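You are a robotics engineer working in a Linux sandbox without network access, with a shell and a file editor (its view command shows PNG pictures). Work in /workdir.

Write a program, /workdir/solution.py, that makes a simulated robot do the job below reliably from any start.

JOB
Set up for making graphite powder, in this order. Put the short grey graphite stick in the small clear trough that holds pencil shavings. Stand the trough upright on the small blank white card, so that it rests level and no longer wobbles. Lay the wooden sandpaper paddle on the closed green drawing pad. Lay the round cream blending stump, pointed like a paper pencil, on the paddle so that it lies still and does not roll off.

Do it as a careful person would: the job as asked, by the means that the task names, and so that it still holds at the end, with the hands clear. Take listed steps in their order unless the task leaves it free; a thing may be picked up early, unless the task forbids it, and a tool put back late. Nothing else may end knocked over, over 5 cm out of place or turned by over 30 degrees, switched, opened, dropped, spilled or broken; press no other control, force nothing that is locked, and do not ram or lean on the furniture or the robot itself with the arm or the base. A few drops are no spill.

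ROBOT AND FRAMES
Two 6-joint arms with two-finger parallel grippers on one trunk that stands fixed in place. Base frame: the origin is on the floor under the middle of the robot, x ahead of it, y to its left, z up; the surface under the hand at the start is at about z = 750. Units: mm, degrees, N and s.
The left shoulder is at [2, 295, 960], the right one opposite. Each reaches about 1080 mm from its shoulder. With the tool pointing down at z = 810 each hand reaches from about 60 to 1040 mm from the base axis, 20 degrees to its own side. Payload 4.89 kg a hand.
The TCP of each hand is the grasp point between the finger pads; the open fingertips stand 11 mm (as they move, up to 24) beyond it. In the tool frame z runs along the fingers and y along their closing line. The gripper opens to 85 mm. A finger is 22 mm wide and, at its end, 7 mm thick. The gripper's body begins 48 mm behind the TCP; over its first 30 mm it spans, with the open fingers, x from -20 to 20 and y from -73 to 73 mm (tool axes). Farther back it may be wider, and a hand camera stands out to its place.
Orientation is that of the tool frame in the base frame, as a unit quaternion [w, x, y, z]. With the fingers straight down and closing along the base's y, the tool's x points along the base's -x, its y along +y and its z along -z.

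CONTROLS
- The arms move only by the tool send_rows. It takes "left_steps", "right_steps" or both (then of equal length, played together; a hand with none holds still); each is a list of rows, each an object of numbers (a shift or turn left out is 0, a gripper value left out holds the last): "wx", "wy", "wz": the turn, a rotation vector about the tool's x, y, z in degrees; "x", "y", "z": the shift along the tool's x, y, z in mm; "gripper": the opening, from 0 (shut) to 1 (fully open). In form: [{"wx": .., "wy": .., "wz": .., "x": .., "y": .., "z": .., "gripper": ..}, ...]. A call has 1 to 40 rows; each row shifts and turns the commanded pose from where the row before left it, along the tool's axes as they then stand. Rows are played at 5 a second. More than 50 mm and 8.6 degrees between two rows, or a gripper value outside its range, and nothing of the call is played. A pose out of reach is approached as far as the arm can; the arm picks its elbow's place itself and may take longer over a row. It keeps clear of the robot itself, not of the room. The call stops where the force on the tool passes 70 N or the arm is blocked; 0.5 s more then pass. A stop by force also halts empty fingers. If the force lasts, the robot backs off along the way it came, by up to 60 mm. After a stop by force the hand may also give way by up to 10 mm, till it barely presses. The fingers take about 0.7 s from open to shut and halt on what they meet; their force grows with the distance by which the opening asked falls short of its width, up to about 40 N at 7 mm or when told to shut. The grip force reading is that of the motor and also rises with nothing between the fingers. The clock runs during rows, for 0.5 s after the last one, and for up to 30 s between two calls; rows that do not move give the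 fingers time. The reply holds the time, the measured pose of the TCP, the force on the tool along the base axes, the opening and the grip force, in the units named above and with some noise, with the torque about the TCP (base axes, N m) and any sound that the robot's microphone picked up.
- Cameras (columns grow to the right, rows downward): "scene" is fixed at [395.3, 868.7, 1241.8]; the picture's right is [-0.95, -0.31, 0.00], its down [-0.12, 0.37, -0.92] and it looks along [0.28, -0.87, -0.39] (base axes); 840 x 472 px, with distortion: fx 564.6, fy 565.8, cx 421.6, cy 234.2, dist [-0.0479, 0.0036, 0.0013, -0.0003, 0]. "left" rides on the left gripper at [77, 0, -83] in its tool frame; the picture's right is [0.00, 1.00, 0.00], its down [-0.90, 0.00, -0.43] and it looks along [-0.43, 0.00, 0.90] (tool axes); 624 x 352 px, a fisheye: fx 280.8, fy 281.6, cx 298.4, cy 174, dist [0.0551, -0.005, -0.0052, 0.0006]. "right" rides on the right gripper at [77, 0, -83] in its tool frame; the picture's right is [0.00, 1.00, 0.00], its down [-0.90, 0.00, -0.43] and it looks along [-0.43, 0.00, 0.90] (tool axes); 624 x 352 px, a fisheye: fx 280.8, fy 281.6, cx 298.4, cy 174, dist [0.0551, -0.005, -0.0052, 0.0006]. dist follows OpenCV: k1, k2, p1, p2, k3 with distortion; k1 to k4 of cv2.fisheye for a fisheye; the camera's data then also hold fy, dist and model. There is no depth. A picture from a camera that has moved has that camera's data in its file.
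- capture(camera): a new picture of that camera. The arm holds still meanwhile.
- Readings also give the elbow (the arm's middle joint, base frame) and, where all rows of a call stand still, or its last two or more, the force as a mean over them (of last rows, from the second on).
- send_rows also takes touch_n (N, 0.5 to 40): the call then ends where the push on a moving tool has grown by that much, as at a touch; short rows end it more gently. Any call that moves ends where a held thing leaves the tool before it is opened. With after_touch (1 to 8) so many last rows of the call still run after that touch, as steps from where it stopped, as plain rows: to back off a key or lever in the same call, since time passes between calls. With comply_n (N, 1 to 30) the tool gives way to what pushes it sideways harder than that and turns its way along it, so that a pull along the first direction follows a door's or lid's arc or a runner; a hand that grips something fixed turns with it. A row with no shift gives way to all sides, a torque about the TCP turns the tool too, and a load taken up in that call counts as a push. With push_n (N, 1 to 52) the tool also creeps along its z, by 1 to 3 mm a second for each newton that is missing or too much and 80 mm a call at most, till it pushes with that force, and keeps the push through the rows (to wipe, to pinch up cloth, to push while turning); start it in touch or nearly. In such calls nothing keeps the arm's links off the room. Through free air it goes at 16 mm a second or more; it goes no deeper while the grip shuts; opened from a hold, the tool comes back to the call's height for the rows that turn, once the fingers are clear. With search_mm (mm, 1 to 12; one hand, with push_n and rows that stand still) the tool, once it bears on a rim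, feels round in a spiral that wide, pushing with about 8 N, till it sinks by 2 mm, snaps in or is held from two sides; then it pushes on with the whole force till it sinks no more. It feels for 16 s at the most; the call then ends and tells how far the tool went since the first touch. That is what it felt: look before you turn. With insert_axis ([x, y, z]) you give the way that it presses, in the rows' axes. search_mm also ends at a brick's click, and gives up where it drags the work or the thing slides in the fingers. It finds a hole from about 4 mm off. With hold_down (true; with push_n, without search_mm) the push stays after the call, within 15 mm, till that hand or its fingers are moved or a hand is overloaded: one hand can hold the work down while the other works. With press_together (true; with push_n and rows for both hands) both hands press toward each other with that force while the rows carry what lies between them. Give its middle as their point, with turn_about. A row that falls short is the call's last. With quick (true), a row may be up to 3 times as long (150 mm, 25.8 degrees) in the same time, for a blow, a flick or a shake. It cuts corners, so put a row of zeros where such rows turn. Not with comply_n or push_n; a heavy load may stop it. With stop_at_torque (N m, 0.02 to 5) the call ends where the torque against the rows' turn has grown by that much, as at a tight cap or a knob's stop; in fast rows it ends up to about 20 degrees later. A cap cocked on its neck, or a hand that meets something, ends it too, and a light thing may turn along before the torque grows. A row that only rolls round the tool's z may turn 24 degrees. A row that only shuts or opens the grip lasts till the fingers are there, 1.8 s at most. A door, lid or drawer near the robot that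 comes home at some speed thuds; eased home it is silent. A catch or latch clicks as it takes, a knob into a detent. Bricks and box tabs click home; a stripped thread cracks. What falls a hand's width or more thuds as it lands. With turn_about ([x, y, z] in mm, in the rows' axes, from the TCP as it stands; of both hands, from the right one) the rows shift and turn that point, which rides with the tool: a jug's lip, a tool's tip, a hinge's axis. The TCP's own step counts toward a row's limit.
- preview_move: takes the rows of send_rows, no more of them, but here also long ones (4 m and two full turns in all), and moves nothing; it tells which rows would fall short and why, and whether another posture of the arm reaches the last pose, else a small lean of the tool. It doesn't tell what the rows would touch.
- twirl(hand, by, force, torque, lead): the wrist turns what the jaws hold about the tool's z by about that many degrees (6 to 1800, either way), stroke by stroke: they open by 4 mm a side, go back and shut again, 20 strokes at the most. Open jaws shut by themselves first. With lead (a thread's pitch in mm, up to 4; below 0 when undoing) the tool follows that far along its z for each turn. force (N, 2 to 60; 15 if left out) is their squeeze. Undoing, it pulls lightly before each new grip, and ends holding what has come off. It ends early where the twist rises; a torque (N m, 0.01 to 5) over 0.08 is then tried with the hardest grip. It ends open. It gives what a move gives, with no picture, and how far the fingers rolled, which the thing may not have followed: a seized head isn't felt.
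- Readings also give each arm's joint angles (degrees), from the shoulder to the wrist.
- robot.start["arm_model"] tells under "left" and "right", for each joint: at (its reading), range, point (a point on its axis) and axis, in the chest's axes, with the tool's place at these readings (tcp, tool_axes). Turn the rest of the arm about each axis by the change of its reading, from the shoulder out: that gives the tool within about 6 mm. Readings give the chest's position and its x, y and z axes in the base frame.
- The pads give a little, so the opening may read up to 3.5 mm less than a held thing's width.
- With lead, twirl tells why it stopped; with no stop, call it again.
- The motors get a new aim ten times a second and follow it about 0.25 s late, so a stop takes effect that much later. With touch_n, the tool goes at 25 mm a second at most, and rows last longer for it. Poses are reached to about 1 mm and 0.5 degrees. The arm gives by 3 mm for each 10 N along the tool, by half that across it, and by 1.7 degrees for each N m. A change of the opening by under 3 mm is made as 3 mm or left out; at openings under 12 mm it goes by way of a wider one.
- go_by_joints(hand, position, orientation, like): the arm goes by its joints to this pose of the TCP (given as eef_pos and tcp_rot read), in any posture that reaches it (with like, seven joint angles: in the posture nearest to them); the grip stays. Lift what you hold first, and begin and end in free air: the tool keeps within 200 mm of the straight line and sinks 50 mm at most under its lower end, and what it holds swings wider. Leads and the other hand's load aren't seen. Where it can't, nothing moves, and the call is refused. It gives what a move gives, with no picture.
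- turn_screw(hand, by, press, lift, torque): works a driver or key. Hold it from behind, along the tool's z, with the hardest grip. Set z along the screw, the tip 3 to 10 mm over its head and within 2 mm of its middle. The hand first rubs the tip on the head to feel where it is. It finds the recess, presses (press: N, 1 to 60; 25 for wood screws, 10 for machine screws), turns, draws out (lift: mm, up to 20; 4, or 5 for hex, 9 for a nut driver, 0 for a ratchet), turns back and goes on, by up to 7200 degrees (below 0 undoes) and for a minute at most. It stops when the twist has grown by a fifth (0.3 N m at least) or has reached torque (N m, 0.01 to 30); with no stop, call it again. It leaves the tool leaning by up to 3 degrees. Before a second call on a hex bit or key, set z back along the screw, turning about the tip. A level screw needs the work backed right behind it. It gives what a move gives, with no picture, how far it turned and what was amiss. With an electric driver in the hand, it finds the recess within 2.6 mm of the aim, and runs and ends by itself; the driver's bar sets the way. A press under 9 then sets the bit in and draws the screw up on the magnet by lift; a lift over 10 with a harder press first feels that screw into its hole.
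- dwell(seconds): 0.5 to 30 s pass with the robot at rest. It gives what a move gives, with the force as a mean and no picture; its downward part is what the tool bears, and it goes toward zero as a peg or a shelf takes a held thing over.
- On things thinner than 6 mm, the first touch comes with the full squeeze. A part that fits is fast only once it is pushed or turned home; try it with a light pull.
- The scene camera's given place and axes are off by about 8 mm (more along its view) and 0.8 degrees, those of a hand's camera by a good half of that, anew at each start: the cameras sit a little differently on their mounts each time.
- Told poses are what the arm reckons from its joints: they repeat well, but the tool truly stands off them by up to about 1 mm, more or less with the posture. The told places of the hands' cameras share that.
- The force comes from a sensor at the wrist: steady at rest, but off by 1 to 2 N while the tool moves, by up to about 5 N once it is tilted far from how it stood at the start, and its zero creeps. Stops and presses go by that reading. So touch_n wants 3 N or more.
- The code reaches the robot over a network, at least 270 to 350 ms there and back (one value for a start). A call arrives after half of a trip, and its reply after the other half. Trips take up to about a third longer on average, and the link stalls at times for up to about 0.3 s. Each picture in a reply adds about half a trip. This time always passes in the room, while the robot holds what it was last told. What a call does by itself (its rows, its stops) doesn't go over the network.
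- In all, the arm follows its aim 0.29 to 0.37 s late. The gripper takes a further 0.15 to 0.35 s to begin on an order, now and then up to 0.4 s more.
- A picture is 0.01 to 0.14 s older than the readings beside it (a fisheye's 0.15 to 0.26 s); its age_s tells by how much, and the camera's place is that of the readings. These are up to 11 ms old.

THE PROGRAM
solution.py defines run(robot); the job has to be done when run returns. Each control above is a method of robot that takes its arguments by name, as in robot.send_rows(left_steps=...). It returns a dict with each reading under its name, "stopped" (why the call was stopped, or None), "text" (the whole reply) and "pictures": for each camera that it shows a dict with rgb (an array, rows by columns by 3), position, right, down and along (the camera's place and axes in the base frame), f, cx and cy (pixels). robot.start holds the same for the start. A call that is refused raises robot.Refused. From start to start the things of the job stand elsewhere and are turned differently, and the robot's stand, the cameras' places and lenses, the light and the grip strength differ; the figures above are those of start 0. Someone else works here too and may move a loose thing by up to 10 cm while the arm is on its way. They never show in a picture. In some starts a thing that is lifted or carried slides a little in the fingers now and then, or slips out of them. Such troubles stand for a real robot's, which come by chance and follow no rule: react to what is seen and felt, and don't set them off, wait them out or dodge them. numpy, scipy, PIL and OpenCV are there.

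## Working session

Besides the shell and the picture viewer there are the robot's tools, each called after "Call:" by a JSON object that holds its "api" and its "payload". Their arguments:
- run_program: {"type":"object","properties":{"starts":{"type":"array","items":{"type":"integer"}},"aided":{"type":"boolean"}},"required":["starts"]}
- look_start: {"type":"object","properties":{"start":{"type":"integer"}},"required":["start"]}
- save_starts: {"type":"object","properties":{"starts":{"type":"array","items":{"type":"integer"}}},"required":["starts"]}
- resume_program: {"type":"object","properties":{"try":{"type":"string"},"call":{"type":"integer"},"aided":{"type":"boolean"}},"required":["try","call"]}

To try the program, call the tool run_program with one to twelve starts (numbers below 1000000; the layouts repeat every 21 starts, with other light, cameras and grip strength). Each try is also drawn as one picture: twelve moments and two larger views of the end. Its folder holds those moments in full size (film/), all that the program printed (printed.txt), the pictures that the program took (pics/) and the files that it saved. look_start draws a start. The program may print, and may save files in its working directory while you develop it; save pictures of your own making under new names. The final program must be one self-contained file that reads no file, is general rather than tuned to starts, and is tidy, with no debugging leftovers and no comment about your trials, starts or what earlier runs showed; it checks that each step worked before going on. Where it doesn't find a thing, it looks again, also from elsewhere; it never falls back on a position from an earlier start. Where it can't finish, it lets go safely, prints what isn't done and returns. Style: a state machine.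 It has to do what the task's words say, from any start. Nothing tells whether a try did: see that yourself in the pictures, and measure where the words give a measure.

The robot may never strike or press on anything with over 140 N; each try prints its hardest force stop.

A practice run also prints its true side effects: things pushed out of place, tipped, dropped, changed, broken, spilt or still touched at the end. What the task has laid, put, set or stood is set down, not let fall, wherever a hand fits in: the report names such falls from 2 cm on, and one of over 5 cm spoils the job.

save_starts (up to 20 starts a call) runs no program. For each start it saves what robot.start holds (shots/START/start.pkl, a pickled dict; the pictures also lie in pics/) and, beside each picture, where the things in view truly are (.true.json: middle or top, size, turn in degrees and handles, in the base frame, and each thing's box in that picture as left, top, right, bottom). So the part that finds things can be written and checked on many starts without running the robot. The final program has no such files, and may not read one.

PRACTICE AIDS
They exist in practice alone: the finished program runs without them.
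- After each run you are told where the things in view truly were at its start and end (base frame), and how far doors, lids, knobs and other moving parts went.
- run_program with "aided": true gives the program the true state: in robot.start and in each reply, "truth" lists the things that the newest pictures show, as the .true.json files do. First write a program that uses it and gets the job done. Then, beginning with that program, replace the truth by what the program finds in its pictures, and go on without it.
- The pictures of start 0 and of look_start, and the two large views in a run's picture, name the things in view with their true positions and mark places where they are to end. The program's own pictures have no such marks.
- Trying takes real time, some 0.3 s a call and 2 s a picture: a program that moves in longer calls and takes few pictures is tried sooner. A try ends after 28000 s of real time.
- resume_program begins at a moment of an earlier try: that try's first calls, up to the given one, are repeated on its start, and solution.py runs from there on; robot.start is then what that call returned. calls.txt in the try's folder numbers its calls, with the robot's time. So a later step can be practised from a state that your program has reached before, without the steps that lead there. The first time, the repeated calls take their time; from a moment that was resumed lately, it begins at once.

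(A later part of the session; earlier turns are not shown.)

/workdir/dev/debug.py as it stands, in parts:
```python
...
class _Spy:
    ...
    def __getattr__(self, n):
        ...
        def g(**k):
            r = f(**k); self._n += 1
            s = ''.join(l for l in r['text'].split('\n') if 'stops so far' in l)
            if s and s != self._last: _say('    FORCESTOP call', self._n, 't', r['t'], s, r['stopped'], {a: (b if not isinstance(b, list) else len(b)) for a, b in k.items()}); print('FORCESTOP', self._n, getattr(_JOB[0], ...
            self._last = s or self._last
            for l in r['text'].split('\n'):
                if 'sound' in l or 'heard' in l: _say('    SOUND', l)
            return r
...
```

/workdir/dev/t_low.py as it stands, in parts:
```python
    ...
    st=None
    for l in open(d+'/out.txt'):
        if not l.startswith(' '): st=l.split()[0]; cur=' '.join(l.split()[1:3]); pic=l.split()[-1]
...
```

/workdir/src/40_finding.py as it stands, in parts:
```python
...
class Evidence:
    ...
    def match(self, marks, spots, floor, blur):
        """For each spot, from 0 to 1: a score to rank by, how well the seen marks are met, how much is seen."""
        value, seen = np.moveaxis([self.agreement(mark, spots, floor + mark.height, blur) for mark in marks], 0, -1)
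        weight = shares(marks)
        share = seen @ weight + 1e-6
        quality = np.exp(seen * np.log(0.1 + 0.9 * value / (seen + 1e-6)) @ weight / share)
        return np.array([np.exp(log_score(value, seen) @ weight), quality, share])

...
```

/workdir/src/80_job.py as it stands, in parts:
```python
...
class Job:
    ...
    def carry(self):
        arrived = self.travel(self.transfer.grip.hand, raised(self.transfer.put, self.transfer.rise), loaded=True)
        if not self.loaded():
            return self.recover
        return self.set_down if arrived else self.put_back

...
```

Call:
{"api": "run_program", "payload": {"starts": [49,50,51,52,53,54,55,56], "aided": true}}

```text
start 49: the program ran to its end; ended at 340 s after 146 calls; force stops 0; side effects: none; picture: runs/031_start49/film.png
truly, at the start (base frame, mm): graphite stick middle [484.0, -456.0, 753.0], turned 25.0 degrees; shavings tray middle [588.0, -326.0, 769.0], turned -77.0 degrees; small mount board middle [522.0, -167.0, 751.0], turned 135.0 degrees; sandpaper lead pointer middle [747.0, -338.0, 754.0], turned -178.0 degrees; drawing pad middle [520.0, 297.0, 755.0], turned -177.0 degrees; blending stump middle [841.0, 339.0, 755.0], turned 176.0 degrees; sharpener crank middle [625.0, -676.0, 830.0], turned to 90.0 degrees (shut 0.0, open 360.0); drawing pencil middle [798.0, 4.0, 753.0], turned -1.0 degrees; drawing pencil middle [807.0, 120.0, 754.0], turned 71.0 degrees; drawing pencil middle [803.0, -4.0, 753.0], turned -1.0 degrees; drawing pencil middle [805.0, -11.0, 753.0], turned -1.0 degrees; shading study middle [830.0, -445.0, 751.0], turned -2.0 degrees; sketch sheet middle [825.0, 158.0, 750.0], its own corners [[676.0, 263.0, 750.0], [677.0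, 53.0, 750.0], [974.0, 53.0, 750.0], [973.0, 263.0, 750.0]], 100% lying open; block eraser middle [750.0, -125.0, 756.0], turned 10.0 degrees; yellow artificial flower bunch middle [894.0, 20.0, 782.0], turned -90.0 degrees; blue artificial flower bunch middle [897.0, 8.0, 784.0], turned -90.0 degrees
truly, at the end (base frame, mm): graphite stick middle [527.0, -171.0, 760.0], turned 14.0 degrees; shavings tray middle [518.0, -165.0, 771.0], turned -120.0 degrees; small mount board middle [522.0, -167.0, 751.0], turned 135.0 degrees; sandpaper lead pointer middle [521.0, 305.0, 764.0], turned -116.0 degrees; drawing pad middle [520.0, 297.0, 755.0], turned -177.0 degrees; blending stump middle [507.0, 276.0, 774.0], turned -116.0 degrees; sharpener crank middle [625.0, -676.0, 830.0], turned to 90.0 degrees (shut 0.0, open 360.0)
truly, parts that move: sharpener crank turns from 0 (shut) to 360 (open) degrees: 90 at the start, 90 to 90 on the way, 90 at the end; lamp switch turns from -9 (shut) to 9 (open) degrees: 9 at the start, 9 to 9 on the way, 9 at the end; eraser button slides from 0 (shut) to 2 (open) mm: -0 at the start, -0 to -0 on the way, -0 at the end; eraser nib turns from 0 (shut) to 360 (open) degrees: -0 at the start, -0 to -0 on the way, -0 at the end; spray button slides from 0 (shut) to 6 (open) mm: -0 at the start, -0 to -0 on the way, -0 at the end
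Done: stick in the trough, trough on the card, paddle on the pad, stump on the paddle.
states 56 {'choose_step': 7, 'plan': 7, 'approach': 7, 'grasp': 6, 'lift': 5, 'aim': 5, 'search_near': 2, 'recover': 1} pics 37

start 50: the program ran to its end; ended at 320 s after 127 calls; force stops 0; side effects: none; picture: runs/031_start50/film.png
truly, at the start (base frame, mm): graphite stick middle [669.0, -123.0, 753.0], turned -177.0 degrees; shavings tray middle [489.0, -226.0, 769.0], turned -179.0 degrees; small mount board middle [541.0, -74.0, 751.0], turned -95.0 degrees; sandpaper lead pointer middle [737.0, -275.0, 754.0], turned -180.0 degrees; drawing pad middle [510.0, 203.0, 755.0], turned 103.0 degrees; blending stump middle [789.0, 461.0, 755.0], turned -168.0 degrees; sharpener crank middle [625.0, -626.0, 830.0], turned to 90.0 degrees (shut 0.0, open 360.0); shading study middle [830.0, -395.0, 751.0], turned -2.0 degrees; battery eraser middle [784.0, -144.0, 759.0], turned -6.0 degrees; eraser button middle [804.0, -146.0, 769.0], slid to -0.0 (shut 0.0, open 2.0); drawing pencil middle [807.0, 170.0, 754.0], turned 71.0 degrees; drawing pencil middle [798.0, 54.0, 753.0], turned -1.0 degrees; drawing pencil middle [803.0, 46.0, 753.0], turned -1.0 degrees; drawing pencil middle [805.0, 39.0, 753.0], turned -1.0 degrees; sketch sheet middle [825.0, 208.0, 750.0], its own corners [[676.0, 313.0, 750.0], [677.0, 103.0, 750.0], [974.0, 103.0, 750.0], [973.0, 313.0, 750.0]], 100% lying open; eraser nib middle [845.0, -151.0, 759.0], turned to -0.0 degrees (shut 0.0, open 360.0)
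truly, at the end (base frame, mm): graphite stick middle [542.0, -80.0, 760.0], turned 177.0 degrees; shavings tray middle [541.0, -69.0, 771.0], turned 175.0 degrees; small mount board middle [541.0, -74.0, 751.0], turned -95.0 degrees; sandpaper lead pointer middle [519.0, 207.0, 764.0], turned -137.0 degrees; drawing pad middle [510.0, 203.0, 755.0], turned 103.0 degrees; blending stump middle [494.0, 181.0, 774.0], turned -137.0 degrees; sharpener crank middle [625.0, -626.0, 830.0], turned to 90.0 degrees (shut 0.0, open 360.0); left desk drawer middle [600.0, 570.0, 654.0], slid to 0.0 (shut 0.0, open 330.0)
truly, parts that move: sharpener crank turns from 0 (shut) to 360 (open) degrees: 90 at the start, 90 to 90 on the way, 90 at the end; eraser button slides from 0 (shut) to 2 (open) mm: -0 at the start, -0 to -0 on the way, -0 at the end; eraser nib turns from 0 (shut) to 360 (open) degrees: -0 at the start, -0 to -0 on the way, -0 at the end; lamp switch turns from -9 (shut) to 9 (open) degrees: 9 at the start, 9 to 9 on the way, 9 at the end; right desk drawer slides from 0 (shut) to 330 (open) mm: 0 at the start, 0 to 0 on the way, 0 at the end; left desk drawer slides from 0 (shut) to 330 (open) mm: 0 at the start, 0 to 0 on the way, 0 at the end; spray button slides from 0 (shut) to 6 (open) mm: -0 at the start, -0 to -0 on the way, -0 at the end
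Done: stick in the trough, trough on the card, paddle on the pad, stump on the paddle.
states 47 {'choose_step': 6, 'plan': 6, 'approach': 6, 'grasp': 5} pics 34

start 51: the program ran to its end; ended at 287 s after 117 calls; force stops 0; side effects: none; picture: runs/031_start51/film.png
truly, at the start (base frame, mm): graphite stick middle [524.0, -320.0, 753.0], turned 13.0 degrees; shavings tray middle [643.0, -430.0, 769.0], turned -132.0 degrees; small mount board middle [507.0, -95.0, 751.0], turned 126.0 degrees; sandpaper lead pointer middle [671.0, -228.0, 754.0], turned -8.0 degrees; drawing pad middle [554.0, 168.0, 755.0], turned 31.0 degrees; blending stump middle [1004.0, 385.0, 755.0], turned 174.0 degrees; sharpener crank middle [675.0, -626.0, 830.0], turned to 90.0 degrees (shut 0.0, open 360.0); shading study middle [880.0, -395.0, 751.0], turned -2.0 degrees; battery eraser middle [834.0, -144.0, 759.0], turned -6.0 degrees; eraser button middle [854.0, -146.0, 769.0], slid to -0.0 (shut 0.0, open 2.0); block eraser middle [800.0, -75.0, 756.0], turned 10.0 degrees; drawing pencil middle [848.0, 54.0, 753.0], turned -1.0 degrees; drawing pencil middle [853.0, 46.0, 753.0], turned -1.0 degrees; drawing pencil middle [855.0, 39.0, 753.0], turned -1.0 degrees; right desk drawer middle [650.0, -170.0, 654.0], slid to 0.0 (shut 0.0, open 330.0)
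truly, at the end (base frame, mm): graphite stick middle [514.0, -98.0, 760.0], turned 21.0 degrees; shavings tray middle [504.0, -91.0, 771.0], turned -129.0 degrees; small mount board middle [507.0, -95.0, 751.0], turned 126.0 degrees; sandpaper lead pointer middle [556.0, 163.0, 764.0], turned -29.0 degrees; drawing pad middle [554.0, 168.0, 755.0], turned 31.0 degrees; blending stump middle [578.0, 149.0, 774.0], turned 150.0 degrees; sharpener crank middle [675.0, -626.0, 830.0], turned to 90.0 degrees (shut 0.0, open 360.0)
truly, parts that move: sharpener crank turns from 0 (shut) to 360 (open) degrees: 90 at the start, 90 to 90 on the way, 90 at the end; eraser button slides from 0 (shut) to 2 (open) mm: -0 at the start, -0 to -0 on the way, -0 at the end; right desk drawer slides from 0 (shut) to 330 (open) mm: 0 at the start, 0 to 0 on the way, 0 at the end; left desk drawer slides from 0 (shut) to 330 (open) mm: 0 at the start, 0 to 0 on the way, 0 at the end; lamp switch turns from -9 (shut) to 9 (open) degrees: 9 at the start, 9 to 9 on the way, 9 at the end; lamp arm turns from 0 (shut) to -70 (open) degrees: -0 at the start, -0 to -0 on the way, -0 at the end; eraser nib turns from 0 (shut) to 360 (open) degrees: -0 at the start, -0 to -0 on the way, -0 at the end; spray button slides from 0 (shut) to 6 (open) mm: -0 at the start, -0 to -0 on the way, -0 at the end
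Done: stick in the trough, trough on the card, paddle on the pad, stump on the paddle.
states 41 {} pics 32

start 52: the program ran to its end; ended at 324 s after 128 calls; force stops 0; side effects: none; picture: runs/031_start52/film.png
truly, at the start (base frame, mm): graphite stick middle [559.0, -276.0, 753.0], turned -58.0 degrees; shavings tray middle [454.0, -110.0, 769.0], turned 50.0 degrees; small mount board middle [601.0, -148.0, 751.0], turned 62.0 degrees; sandpaper lead pointer middle [908.0, -291.0, 754.0], turned 2.0 degrees; drawing pad middle [524.0, 141.0, 755.0], turned 173.0 degrees; blending stump middle [632.0, 357.0, 755.0], turned -9.0 degrees; drawing pencil middle [798.0, 54.0, 753.0], turned -1.0 degrees; drawing pencil middle [803.0, 46.0, 753.0], turned -1.0 degrees; drawing pencil middle [805.0, 39.0, 753.0], turned -1.0 degrees; drawing pencil middle [807.0, 170.0, 754.0], turned 71.0 degrees; block eraser middle [750.0, -75.0, 756.0], turned 10.0 degrees; sharpener crank middle [625.0, -626.0, 830.0], turned to 90.0 degrees (shut 0.0, open 360.0); sketch sheet middle [825.0, 208.0, 750.0], its own corners [[676.0, 313.0, 750.0], [677.0, 103.0, 750.0], [974.0, 103.0, 750.0], [973.0, 313.0, 750.0]], 100% lying open; battery eraser middle [784.0, -144.0, 759.0], turned -6.0 degrees; yellow artificial flower bunch middle [894.0, 70.0, 782.0], turned -90.0 degrees; blue artificial flower bunch middle [897.0, 58.0, 784.0], turned -90.0 degrees
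truly, at the end (base frame, mm): graphite stick middle [604.0, -142.0, 760.0], turned -163.0 degrees; shavings tray middle [601.0, -151.0, 771.0], turned -13.0 degrees; small mount board middle [601.0, -148.0, 751.0], turned 62.0 degrees; sandpaper lead pointer middle [525.0, 148.0, 764.0], turned -68.0 degrees; drawing pad middle [524.0, 141.0, 755.0], turned 173.0 degrees; blending stump middle [539.0, 119.0, 774.0], turned -68.0 degrees; sharpener crank middle [625.0, -626.0, 830.0], turned to 90.0 degrees (shut 0.0, open 360.0); left desk drawer middle [600.0, 570.0, 654.0], slid to 0.0 (shut 0.0, open 330.0)
truly, parts that move: sharpener crank turns from 0 (shut) to 360 (open) degrees: 90 at the start, 90 to 90 on the way, 90 at the end; lamp arm turns from 0 (shut) to -70 (open) degrees: -0 at the start, -0 to -0 on the way, -0 at the end; lamp switch turns from -9 (shut) to 9 (open) degrees: 9 at the start, 9 to 9 on the way, 9 at the end; right desk drawer slides from 0 (shut) to 330 (open) mm: 0 at the start, 0 to 0 on the way, 0 at the end; left desk drawer slides from 0 (shut) to 330 (open) mm: 0 at the start, 0 to 0 on the way, 0 at the end; lamp head turns from 0 (shut) to 45 (open) degrees: -0 at the start, -0 to -0 on the way, -0 at the end; spray button slides from 0 (shut) to 6 (open) mm: -0 at the start, -0 to -0 on the way, -0 at the end; eraser button slides from 0 (shut) to 2 (open) mm: -0 at the start, -0 to -0 on the way, -0 at the end
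Done: stick in the trough, trough on the card, paddle on the pad, stump on the paddle.
states 47 {'choose_step': 6, 'plan': 6, 'approach': 6, 'grasp': 5} pics 34

start 53: the program ran to its end; ended at 291 s after 118 calls; force stops 0; side effects: none; picture: runs/031_start53/film.png
truly, at the start (base frame, mm): graphite stick middle [435.0, -359.0, 753.0], turned 2.0 degrees; shavings tray middle [673.0, -361.0, 769.0], turned 159.0 degrees; small mount board middle [447.0, -26.0, 751.0], turned 3.0 degrees; sandpaper lead pointer middle [830.0, -263.0, 754.0], turned 4.0 degrees; drawing pad middle [565.0, 364.0, 755.0], turned 96.0 degrees; blending stump middle [872.0, 344.0, 755.0], turned 29.0 degrees; battery eraser middle [783.0, -194.0, 759.0], turned -6.0 degrees; eraser button middle [804.0, -197.0, 769.0], slid to -0.0 (shut 0.0, open 2.0); shading study middle [830.0, -445.0, 751.0], turned -2.0 degrees; drawing pencil middle [807.0, 120.0, 754.0], turned 71.0 degrees; eraser nib middle [845.0, -201.0, 759.0], turned to -0.0 degrees (shut 0.0, open 360.0); block eraser middle [750.0, -125.0, 756.0], turned 10.0 degrees; sketch sheet middle [825.0, 158.0, 750.0], its own corners [[676.0, 262.0, 750.0], [677.0, 52.0, 750.0], [974.0, 53.0, 750.0], [973.0, 263.0, 750.0]], 100% lying open; sharpener crank middle [625.0, -677.0, 830.0], turned to 90.0 degrees (shut 0.0, open 360.0); drawing pencil middle [798.0, 4.0, 753.0], turned -1.0 degrees; drawing pencil middle [803.0, -4.0, 753.0], turned -1.0 degrees
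truly, at the end (base frame, mm): graphite stick middle [441.0, -28.0, 760.0], turned -72.0 degrees; shavings tray middle [453.0, -24.0, 771.0], turned 108.0 degrees; small mount board middle [447.0, -26.0, 751.0], turned 3.0 degrees; sandpaper lead pointer middle [571.0, 366.0, 764.0], turned 36.0 degrees; drawing pad middle [565.0, 364.0, 755.0], turned 96.0 degrees; blending stump middle [596.0, 388.0, 774.0], turned 37.0 degrees; sharpener crank middle [625.0, -677.0, 830.0], turned to 90.0 degrees (shut 0.0, open 360.0); sponge middle [650.0, 850.0, 766.0]
truly, parts that move: eraser button slides from 0 (shut) to 2 (open) mm: -0 at the start, -0 to -0 on the way, -0 at the end; eraser nib turns from 0 (shut) to 360 (open) degrees: -0 at the start, -0 to -0 on the way, -0 at the end; sharpener crank turns from 0 (shut) to 360 (open) degrees: 90 at the start, 90 to 90 on the way, 90 at the end; lamp switch turns from -9 (shut) to 9 (open) degrees: 9 at the start, 9 to 9 on the way, 9 at the end; spray button slides from 0 (shut) to 6 (open) mm: -0 at the start, -0 to -0 on the way, -0 at the end
Done: stick in the trough, trough on the card, paddle on the pad, stump on the paddle.
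states 41 {} pics 32

start 54: the program ran to its end; ended at 289 s after 117 calls; force stops 0; side effects: none; picture: runs/031_start54/film.png
truly, at the start (base frame, mm): graphite stick middle [558.0, -305.0, 753.0], turned 81.0 degrees; shavings tray middle [653.0, -242.0, 769.0], turned 178.0 degrees; small mount board middle [527.0, -149.0, 751.0], turned -113.0 degrees; sandpaper lead pointer middle [722.0, -59.0, 754.0], turned -92.0 degrees; drawing pad middle [550.0, 243.0, 755.0], turned -159.0 degrees; blending stump middle [966.0, 585.0, 755.0], turned 11.0 degrees; battery eraser middle [834.0, -144.0, 759.0], turned -6.0 degrees; eraser button middle [854.0, -147.0, 769.0], slid to -0.0 (shut 0.0, open 2.0); drawing pencil middle [857.0, 170.0, 754.0], turned 71.0 degrees; block eraser middle [800.0, -75.0, 756.0], turned 10.0 degrees; sketch sheet middle [875.0, 208.0, 750.0], its own corners [[726.0, 312.0, 750.0], [727.0, 102.0, 750.0], [1024.0, 103.0, 750.0], [1023.0, 313.0, 750.0]], 100% lying open; drawing pencil middle [848.0, 54.0, 753.0], turned -1.0 degrees; right desk drawer middle [650.0, -170.0, 654.0], slid to 0.0 (shut 0.0, open 330.0); drawing pencil middle [853.0, 46.0, 753.0], turned -1.0 degrees; eraser nib middle [895.0, -151.0, 759.0], turned to -0.0 degrees (shut 0.0, open 360.0); drawing pencil middle [855.0, 38.0, 753.0], turned -1.0 degrees
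truly, at the end (base frame, mm): graphite stick middle [527.0, -155.0, 760.0], turned 21.0 degrees; shavings tray middle [528.0, -144.0, 771.0], turned 172.0 degrees; small mount board middle [527.0, -149.0, 751.0], turned -113.0 degrees; sandpaper lead pointer middle [547.0, 246.0, 764.0], turned -98.0 degrees; drawing pad middle [550.0, 243.0, 755.0], turned -159.0 degrees; blending stump middle [542.0, 217.0, 774.0], turned 81.0 degrees; sharpener crank middle [675.0, -627.0, 830.0], turned to 90.0 degrees (shut 0.0, open 360.0)
truly, parts that move: eraser button slides from 0 (shut) to 2 (open) mm: -0 at the start, -0 to -0 on the way, -0 at the end; right desk drawer slides from 0 (shut) to 330 (open) mm: 0 at the start, 0 to 0 on the way, 0 at the end; eraser nib turns from 0 (shut) to 360 (open) degrees: -0 at the start, -0 to -0 on the way, -0 at the end; left desk drawer slides from 0 (shut) to 330 (open) mm: 0 at the start, 0 to 0 on the way, 0 at the end; lamp switch turns from -9 (shut) to 9 (open) degrees: 9 at the start, 9 to 9 on the way, 9 at the end; sharpener crank turns from 0 (shut) to 360 (open) degrees: 90 at the start, 90 to 90 on the way, 90 at the end; spray button slides from 0 (shut) to 6 (open) mm: -0 at the start, -0 to -0 on the way, -0 at the end
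Done: stick in the trough, trough on the card, paddle on the pad, stump on the paddle.
states 41 {} pics 32

start 55: the program ran to its end; ended at 314 s after 117 calls; force stops 0; side effects: none; picture: runs/031_start55/film.png
truly, at the start (base frame, mm): graphite stick middle [475.0, -467.0, 753.0], turned 32.0 degrees; shavings tray middle [512.0, -129.0, 769.0], turned -170.0 degrees; small mount board middle [655.0, -14.0, 751.0], turned 166.0 degrees; sandpaper lead pointer middle [646.0, -270.0, 754.0], turned -132.0 degrees; drawing pad middle [545.0, 329.0, 755.0], turned 145.0 degrees; blending stump middle [855.0, 404.0, 755.0], turned 111.0 degrees; shading study middle [880.0, -395.0, 751.0], turned -2.0 degrees; battery eraser middle [834.0, -144.0, 759.0], turned -6.0 degrees; eraser button middle [854.0, -147.0, 769.0], slid to -0.0 (shut 0.0, open 2.0); sharpener crank middle [675.0, -627.0, 830.0], turned to 90.0 degrees (shut 0.0, open 360.0); eraser nib middle [895.0, -151.0, 759.0], turned to -0.0 degrees (shut 0.0, open 360.0); block eraser middle [800.0, -75.0, 756.0], turned 10.0 degrees; drawing pencil middle [848.0, 54.0, 753.0], turned -1.0 degrees; drawing pencil middle [853.0, 46.0, 753.0], turned -1.0 degrees; drawing pencil middle [857.0, 170.0, 754.0], turned 71.0 degrees; drawing pencil middle [855.0, 38.0, 753.0], turned -1.0 degrees
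truly, at the end (base frame, mm): graphite stick middle [661.0, -17.0, 760.0], turned 91.0 degrees; shavings tray middle [651.0, -11.0, 771.0], turned -119.0 degrees; small mount board middle [655.0, -14.0, 751.0], turned 166.0 degrees; sandpaper lead pointer middle [551.0, 333.0, 764.0], turned -95.0 degrees; drawing pad middle [545.0, 329.0, 755.0], turned 145.0 degrees; blending stump middle [547.0, 303.0, 774.0], turned 84.0 degrees; sharpener crank middle [675.0, -627.0, 830.0], turned to 90.0 degrees (shut 0.0, open 360.0)
truly, parts that move: eraser button slides from 0 (shut) to 2 (open) mm: -0 at the start, -0 to -0 on the way, -0 at the end; sharpener crank turns from 0 (shut) to 360 (open) degrees: 90 at the start, 90 to 90 on the way, 90 at the end; eraser nib turns from 0 (shut) to 360 (open) degrees: -0 at the start, -0 to -0 on the way, -0 at the end; lamp switch turns from -9 (shut) to 9 (open) degrees: 9 at the start, 9 to 9 on the way, 9 at the end; left desk drawer slides from 0 (shut) to 330 (open) mm: 0 at the start, 0 to 0 on the way, 0 at the end; right desk drawer slides from 0 (shut) to 330 (open) mm: 0 at the start, 0 to 0 on the way, 0 at the end; spray button slides from 0 (shut) to 6 (open) mm: -0 at the start, -0 to -0 on the way, -0 at the end
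Done: stick in the trough, trough on the card, paddle on the pad, stump on the paddle.
states 41 {} pics 32

start 56: the program ran to its end; ended at 282 s after 115 calls; force stops 0; side effects: none; picture: runs/031_start56/film.png
truly, at the start (base frame, mm): graphite stick middle [689.0, -59.0, 753.0], turned -21.0 degrees; shavings tray middle [548.0, -182.0, 769.0], turned -162.0 degrees; small mount board middle [554.0, 6.0, 751.0], turned 34.0 degrees; sandpaper lead pointer middle [780.0, -223.0, 754.0], turned 8.0 degrees; drawing pad middle [531.0, 220.0, 755.0], turned -13.0 degrees; blending stump middle [730.0, 465.0, 755.0], turned -32.0 degrees; sharpener crank middle [675.0, -576.0, 830.0], turned to 90.0 degrees (shut 0.0, open 360.0)
truly, at the end (base frame, mm): graphite stick middle [552.0, 2.0, 760.0], turned -38.0 degrees; shavings tray middle [558.0, 10.0, 771.0], turned 139.0 degrees; small mount board middle [554.0, 6.0, 751.0], turned 34.0 degrees; sandpaper lead pointer middle [530.0, 213.0, 764.0], turned -73.0 degrees; drawing pad middle [531.0, 220.0, 755.0], turned -13.0 degrees; blending stump middle [536.0, 182.0, 774.0], turned -74.0 degrees; sharpener crank middle [675.0, -576.0, 830.0], turned to 90.0 degrees (shut 0.0, open 360.0)
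truly, parts that move: sharpener crank turns from 0 (shut) to 360 (open) degrees: 90 at the start, 90 to 90 on the way, 90 at the end; left desk drawer slides from 0 (shut) to 330 (open) mm: 0 at the start, 0 to 0 on the way, 0 at the end; right desk drawer slides from 0 (shut) to 330 (open) mm: 0 at the start, 0 to 0 on the way, 0 at the end; spray button slides from 0 (shut) to 6 (open) mm: -0 at the start, -0 to -0 on the way, -0 at the end; eraser button slides from 0 (shut) to 2 (open) mm: -0 at the start, -0 to -0 on the way, -0 at the end; eraser nib turns from 0 (shut) to 360 (open) degrees: -0 at the start, -0 to -0 on the way, -0 at the end
Done: stick in the trough, trough on the card, paddle on the pad, stump on the paddle.
states 41 {} pics 32
```

```bash
cd /workdir && cat > dev/odd.py <<'E'
"""odd.py RUN... : the lines round anything unusual"""
import sys,re
for d in sys.argv[1:]:
    L=open(d+'/out.txt').read().split('\n'); S=[i for i,l in enumerate(L) if l and l[0] not in ' {']
    nxt=dict(survey='choose_step',choose_step='plan review',plan='approach',approach='grasp',grasp='lift',lift='aim',aim='carry',carry='set_down',set_down='verify',verify='choose_step',review='watch',watch='finish')
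    out=[]
    for a,b in zip(S,S[1:]):
        n,m=L[a].split()[0],L[b].split()[0]
        bad=m not in nxt.get(n,'').split()
        for l in L[a:b]:
            e=re.search(r'err \[(.*?)\]',l)
            if l.startswith('    see') and (not e or max(map(abs,map(float,e.group(1).split())))>3.2): bad=True
            if 'FORCESTOP' in l or 'SOUND' in l: bad=True
        if bad and n!='choose_step': out+=[re.sub(r' +',' ',re.sub(r'stopped in row \d+ \(\w+ hand\): (.{25}).*',r'\1',l))[:130] for l in L[a:b] if not re.match(r'    (move \w+ ok|grip \w+ 85)',l) and not (n=='survey' and l.startswith('    see') and (e:=re.search(r'err \[(.*?)\]',l)) and max(map(abs,map(float,e.group(1).split())))<=3.2)]
    if out: print('==',d); print('\n'.join(out[:int(__import__('os').environ.get('N',45))]))
E
python dev/odd.py runs/031_* runs/030_start46
```

```text
== runs/031_start49
grasp sandpaper paddle t 140.9 pic 23
 move right SHORT [ 731.6 -338.1 775.1 2.6 0. 0. ] top 775.1 err [-0.5 -0. 4.9 0.3 0. 0.1] the force on the tool cha
approach sandpaper paddle t 150.8 pic 23
 grip right 52.0 dt 3.6 at [ 731.3 -337.5 844.7] -> 52.1 0.0 err [ 0.2 0.6 -0.1 0. -0. -0.1] F [-0.1, 0.2, -0.5] 
 see sandpaper paddle 1 NONE 
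search_near sandpaper paddle t 155.7 pic 24
 see sandpaper paddle 1 s0.88 m0.18 v1.00 [ 821. -289.3 182.5] err [ 1. -0.8 0.5]
aim sandpaper paddle t 178.9 pic 26
 move right SHORT [615.3 260.7 802.8 63.3 0. 0. ] top 802.8 err [ 104.6 -575.8 -10.3 -31.9 -0.1 -0.1] the held thing left the t
recover sandpaper paddle t 181.3 pic 26
 grip right 40.5 dt 1.5 at [ 719.9 -314.8 792.5] -> 40.3 0.1 err [ 0. 0.3 0. -0.1 -0.2 0.1] F [0.9, 0.5, 0.4] 
search_near sandpaper paddle t 188.0 pic 26
 see sandpaper paddle 1 s0.88 m0.18 v1.00 [ 790.7 -296.5 194.3] err [ 1.1 -0.8 0.3]
verify blending stump t 292.4 pic 32
 see sandpaper paddle 1 s0.73 m0.13 v0.65 [ 519.5 304.4 -116.2] err [ 1.2 -1.1 -0.2]
 see blending stump 1 s0.84 m0.12 v1.00 [ 508.3 280.4 -116.7] err [-4.5 -0.7 -0.7]
== runs/031_start50
grasp sandpaper paddle t 151.8 pic 23
 move right SHORT [ 722.7 -275.2 774.8 0.3 0. 0. ] top 774.8 err [ 0. 0.4 4.7 0.3 -0.2 0.1] the force on the tool cha
approach sandpaper paddle t 162.3 pic 23
 grip right 52.0 dt 3.8 at [ 722. -274.6 844.1] -> 52.1 0.0 err [-0.7 0.2 -0.7 -0. 0. 0. ] F [-0.1, 0.0, -1.2] 
 see sandpaper paddle 1 s0.75 m0.22 v0.59 [ 793.6 -259.5 179.8] err [ 2.4 0.5 -0.2]
aim blending stump t 245.5 pic 28
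 see sandpaper paddle 1 s0.75 m0.15 v0.71 [ 521.1 204.4 -136.9] err [0.2 3.3 0.1]
verify blending stump t 266.8 pic 29
 see sandpaper paddle 1 s0.73 m0.14 v0.63 [ 520.3 205.3 -137.2] err [ 0.2 2.1 -0.2]
 see blending stump 1 s0.84 m0.12 v1.00 [499.5 183.5 42.7] err [-5.7 2. -0.3]
== runs/031_start51
survey None t 0.0 pic 2
 see blending stump 16 s0.86 m0.14 v1.00 [1008. 384.3 173.6] err [-4.1 0.3 -0.4]
approach blending stump t 178.7 pic 25
 grip left 31.0 dt 2.0 at [359.9 599.6 999.5] -> 31.3 0.1 err [-0.1 -0.4 -0.5 -0.1 0.3 -0.1] F [0.6, 0.0, -0.3] 
 see blending stump 1 s0.87 m0.15 v1.00 [1009.8 384.4 173.9] err [-5.8 -0. -0.1]
verify blending stump t 233.7 pic 27
 see sandpaper paddle 1 s0.67 m0.12 v0.45 [555.3 162.9 -28.7] err [-0.6 -0.5 0.3]
 see blending stump 1 s0.82 m0.10 v1.00 [ 582. 146.6 -209.8] err [-4.7 0.1 0.2]
review blending stump t 237.7 pic 28
 see white card 1 s0.77 m0.10 v0.73 [506.6 -95.2 126.2] err [0.1 0.5 0.2]
 see shavings trough 1 s0.53 m0.00 v0.87 [511.6 -97.6 -37.9] err [ 0.1 -0.3 1.1]
 see graphite stick 1 s0.90 m0.13 v1.00 [ 513.9 -97.6 -607.9] err [ 0.4 -0. 1.1]
 see drawing pad 1 s0.76 m0.18 v0.76 [553.9 167.5 120.8] err [-0.4 0.3 -0.2]
 see sandpaper paddle 1 s0.72 m0.10 v0.67 [555.3 163. -28.7] err [-0.6 -0.4 0.3]
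 see blending stump 1 s0.83 m0.11 v1.00 [ 582.5 146.1 -209.8] err [-5.4 0.3 0.2]
watch blending stump t 269.4 pic 30
 see blending stump 1 s0.82 m0.10 v1.00 [ 582.5 146.1 -209.8] err [-5.4 0.3 0.2]
 see blending stump 1 s0.83 m0.11 v1.00 [ 582.5 146.1 -209.8] err [-5.4 0.3 0.2]
== runs/031_start52
grasp sandpaper paddle t 152.6 pic 23
 grip right 28.0 dt 2.2 at [ 923. -290. 774.6] -> 28.1 0.3 err [ 0.3 1. 1.2 0.2 0.2 -0.2] F [0.2, -0.2, 1.4] 
 grip right 52.0 dt 1.7 at [ 922.9 -289.9 774.8] -> 52.6 0.1 err [ 0.2 1.1 1.4 0.2 0.2 -0.3] F [0.0, -0.3, 0.8] 
approach sandpaper paddle t 167.6 pic 23
 grip right 52.0 dt 3.1 at [ 922.7 -290.1 846. ] -> 51.8 0.0 err [-0. 0.9 1.2 0.2 0.2 -0.2] F [-0.2, 0.1, -0.2] 
 see sandpaper paddle 1 s0.75 m0.17 v0.63 [ 886.4 -227.2 -1.2] err [3.3 0.9 0.8]
verify blending stump t 269.9 pic 29
 see sandpaper paddle 1 s0.74 m0.15 v0.65 [525. 147.1 -67.8] err [ 0.8 -0.3 0.2]
 see blending stump 1 s0.84 m0.12 v1.00 [537.1 123.3 112.5] err [-4.7 -0.2 0.5]
== runs/031_start54
verify blending stump t 238.6 pic 27
 see sandpaper paddle 1 s0.74 m0.15 v0.66 [546.8 246.7 -98.5] err [-0.7 -0.3 -0.5]
 see blending stump 1 s0.80 m0.08 v1.00 [541.2 213.4 80.8] err [-3.6 0.3 -0.2]
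== runs/031_start55
verify blending stump t 261.9 pic 27
 see sandpaper paddle 1 s0.77 m0.19 v0.68 [549.8 333.5 -95.1] err [-0.4 -1.3 -0.1]
 see blending stump 1 s0.84 m0.12 v1.00 [545.6 298.9 84.1] err [-4.2 0.9 0.1]
review blending stump t 265.9 pic 28
 see white card 1 s0.80 m0.13 v0.76 [654.6 -13.8 165.6] err [ 0.5 -0.1 -0.4]
 see shavings trough 1 s0.73 m0.22 v0.89 [659.9 -15. -27.9] err [-0.3 0.8 1.1]
 see graphite stick 1 s0.99 m0.22 v1.00 [ 659.9 -16.6 -178. ] err [ 1.1 -0.4 1. ]
 see drawing pad 1 s0.78 m0.21 v0.79 [544.9 330. 235.2] err [-0.8 -0.7 0.2]
 see sandpaper paddle 1 s0.73 m0.16 v0.60 [550.2 333.7 -95.5] err [-0.7 -0.9 -0.5]
 see blending stump 1 s0.86 m0.14 v1.00 [546.6 299.7 84.9] err [-3.3 0. 0.9]
watch blending stump t 298.1 pic 30
 see blending stump 1 s0.86 m0.14 v1.00 [546.6 299.7 84.9] err [-3.3 0. 0.9]
 see blending stump 1 s0.87 m0.15 v1.00 [546.6 299.7 84.9] err [-3.3 0. 0.9]
== runs/031_start56
verify blending stump t 245.3 pic 27
 see sandpaper paddle 1 s0.73 m0.14 v0.63 [530.2 213.5 -73.2] err [-0.4 0.4 -0.2]
 see blending stump 1 s0.84 m0.12 v1.00 [534.2 188.1 105.9] err [-6.4 -0. -0.1]
review blending stump t 249.1 pic 28
 see white card 1 s0.76 m0.08 v0.74 [554.5 5.8 33.8] err [ 0.3 -0.4 -0.2]
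 see shavings trough 1 s0.66 m0.15 v0.88 [ 551.7 1.8 -131. ] err [0.4 0.6 0. ]
 see graphite stick 1 s0.88 m0.11 v1.00 [ 553. 0.7 -311.3] err [-0.4 -1.6 -3.3]
 see drawing pad 1 s0.76 m0.17 v0.80 [531.6 219.5 77.1] err [-0.3 -0.7 0.1]
 see sandpaper paddle 1 s0.69 m0.10 v0.58 [530.3 213.2 -73.2] err [-0.1 0.4 -0.2]
 see blending stump 1 s0.83 m0.15 v0.88 [535. 188. 105.9] err [-6. 0.7 -0.1]
watch blending stump t 265.1 pic 30
 see blending stump 1 s0.83 m0.15 v0.88 [535.2 187.3 105.9] err [-5.3 0.7 -0.1]
 see blending stump 1 s0.82 m0.15 v0.88 [535.4 186.6 105.9] err [-4.6 0.7 -0.1]
== runs/030_start46
plan sandpaper paddle t 158.3 pic 22
 plan right u 15 open 52 cost 21.6 40.7 [ 799.3 -142.5 779.4 78.6 24. -6. ] [407.6 139.1 789.4 39.9 24. 0. ] 
inspect sandpaper paddle t 158.3 pic 22
 see sandpaper paddle 4 s0.87 m0.17 v1.00 [ 799.8 -149.4 78.8] err [-0.5 0.1 -0.2]
verify sandpaper paddle t 263.6 pic 28
 see drawing pad 1 s0.70 m0.08 v0.77 [409.1 136. 9.9] err [ 0.1 -0.1 -0.1]
 see sandpaper paddle 1 NONE 
search_near sandpaper paddle t 267.4 pic 29
 see sandpaper paddle 1 s0.78 m0.08 v1.00 [402.9 135.3 -19.8] err [-1.1 -0.1 0.2]
approach blending stump t 272.6 pic 30
 grip left 31.0 dt 5.8 at [410.5 129. 860.1] -> 30.8 0.1 err [-0.2 -0.2 0.1 -0.2 0.6 0.1] F [0.2, -0.4, -1.0] 
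 see blending stump 1 s0.85 m0.13 v1.00 [906.6 250.3 97. ] err [-5.7 0.1 0. ]
verify blending stump t 318.3 pic 32
 see sandpaper paddle 1 s0.68 m0.09 v0.52 [402.9 135.3 -20.1] err [-1.1 -0.1 -0.1]
 see blending stump 1 s0.82 m0.10 v1.00 [ 433. 124.6 -200.4] err [-6.4 0.2 -0.4]
review blending stump t 322.1 pic 33
 see white card 1 s0.78 m0.08 v0.80 [440.4 -68.4 49.4] err [0.7 0.2 0.4]
 see shavings trough 1 s0.72 m0.21 v0.88 [ 436.8 -71.7 -145.4] err [ 0.8 -0.4 0.6]
 see graphite stick 1 s0.97 m0.20 v1.00 [ 436.3 -69.7 -175.6] err [ 0.4 1.2 -0.6]
 see drawing pad 1 s0.70 m0.09 v0.75 [408.8 135.5 9.9] err [-0.3 -0.5 -0.1]
 see sandpaper paddle 1 s0.72 m0.11 v0.66 [403. 135.1 -19.8] err [-1. -0.2 0.2]
 see blending stump 1 s0.75 m0.03 v1.00 [ 433. 124.3 -200.9] err [-6.5 0.5 -0.9]
watch blending stump t 354.7 pic 35
 see blending stump 1 s0.80 m0.08 v1.00 [ 432.7 124.4 -200.6] err [-6.2 0.5 -0.6]
 see blending stump 1 s0.75 m0.03 v1.00 [ 432.7 124.4 -200.6] err [-6.2 0.5 -0.6]
```

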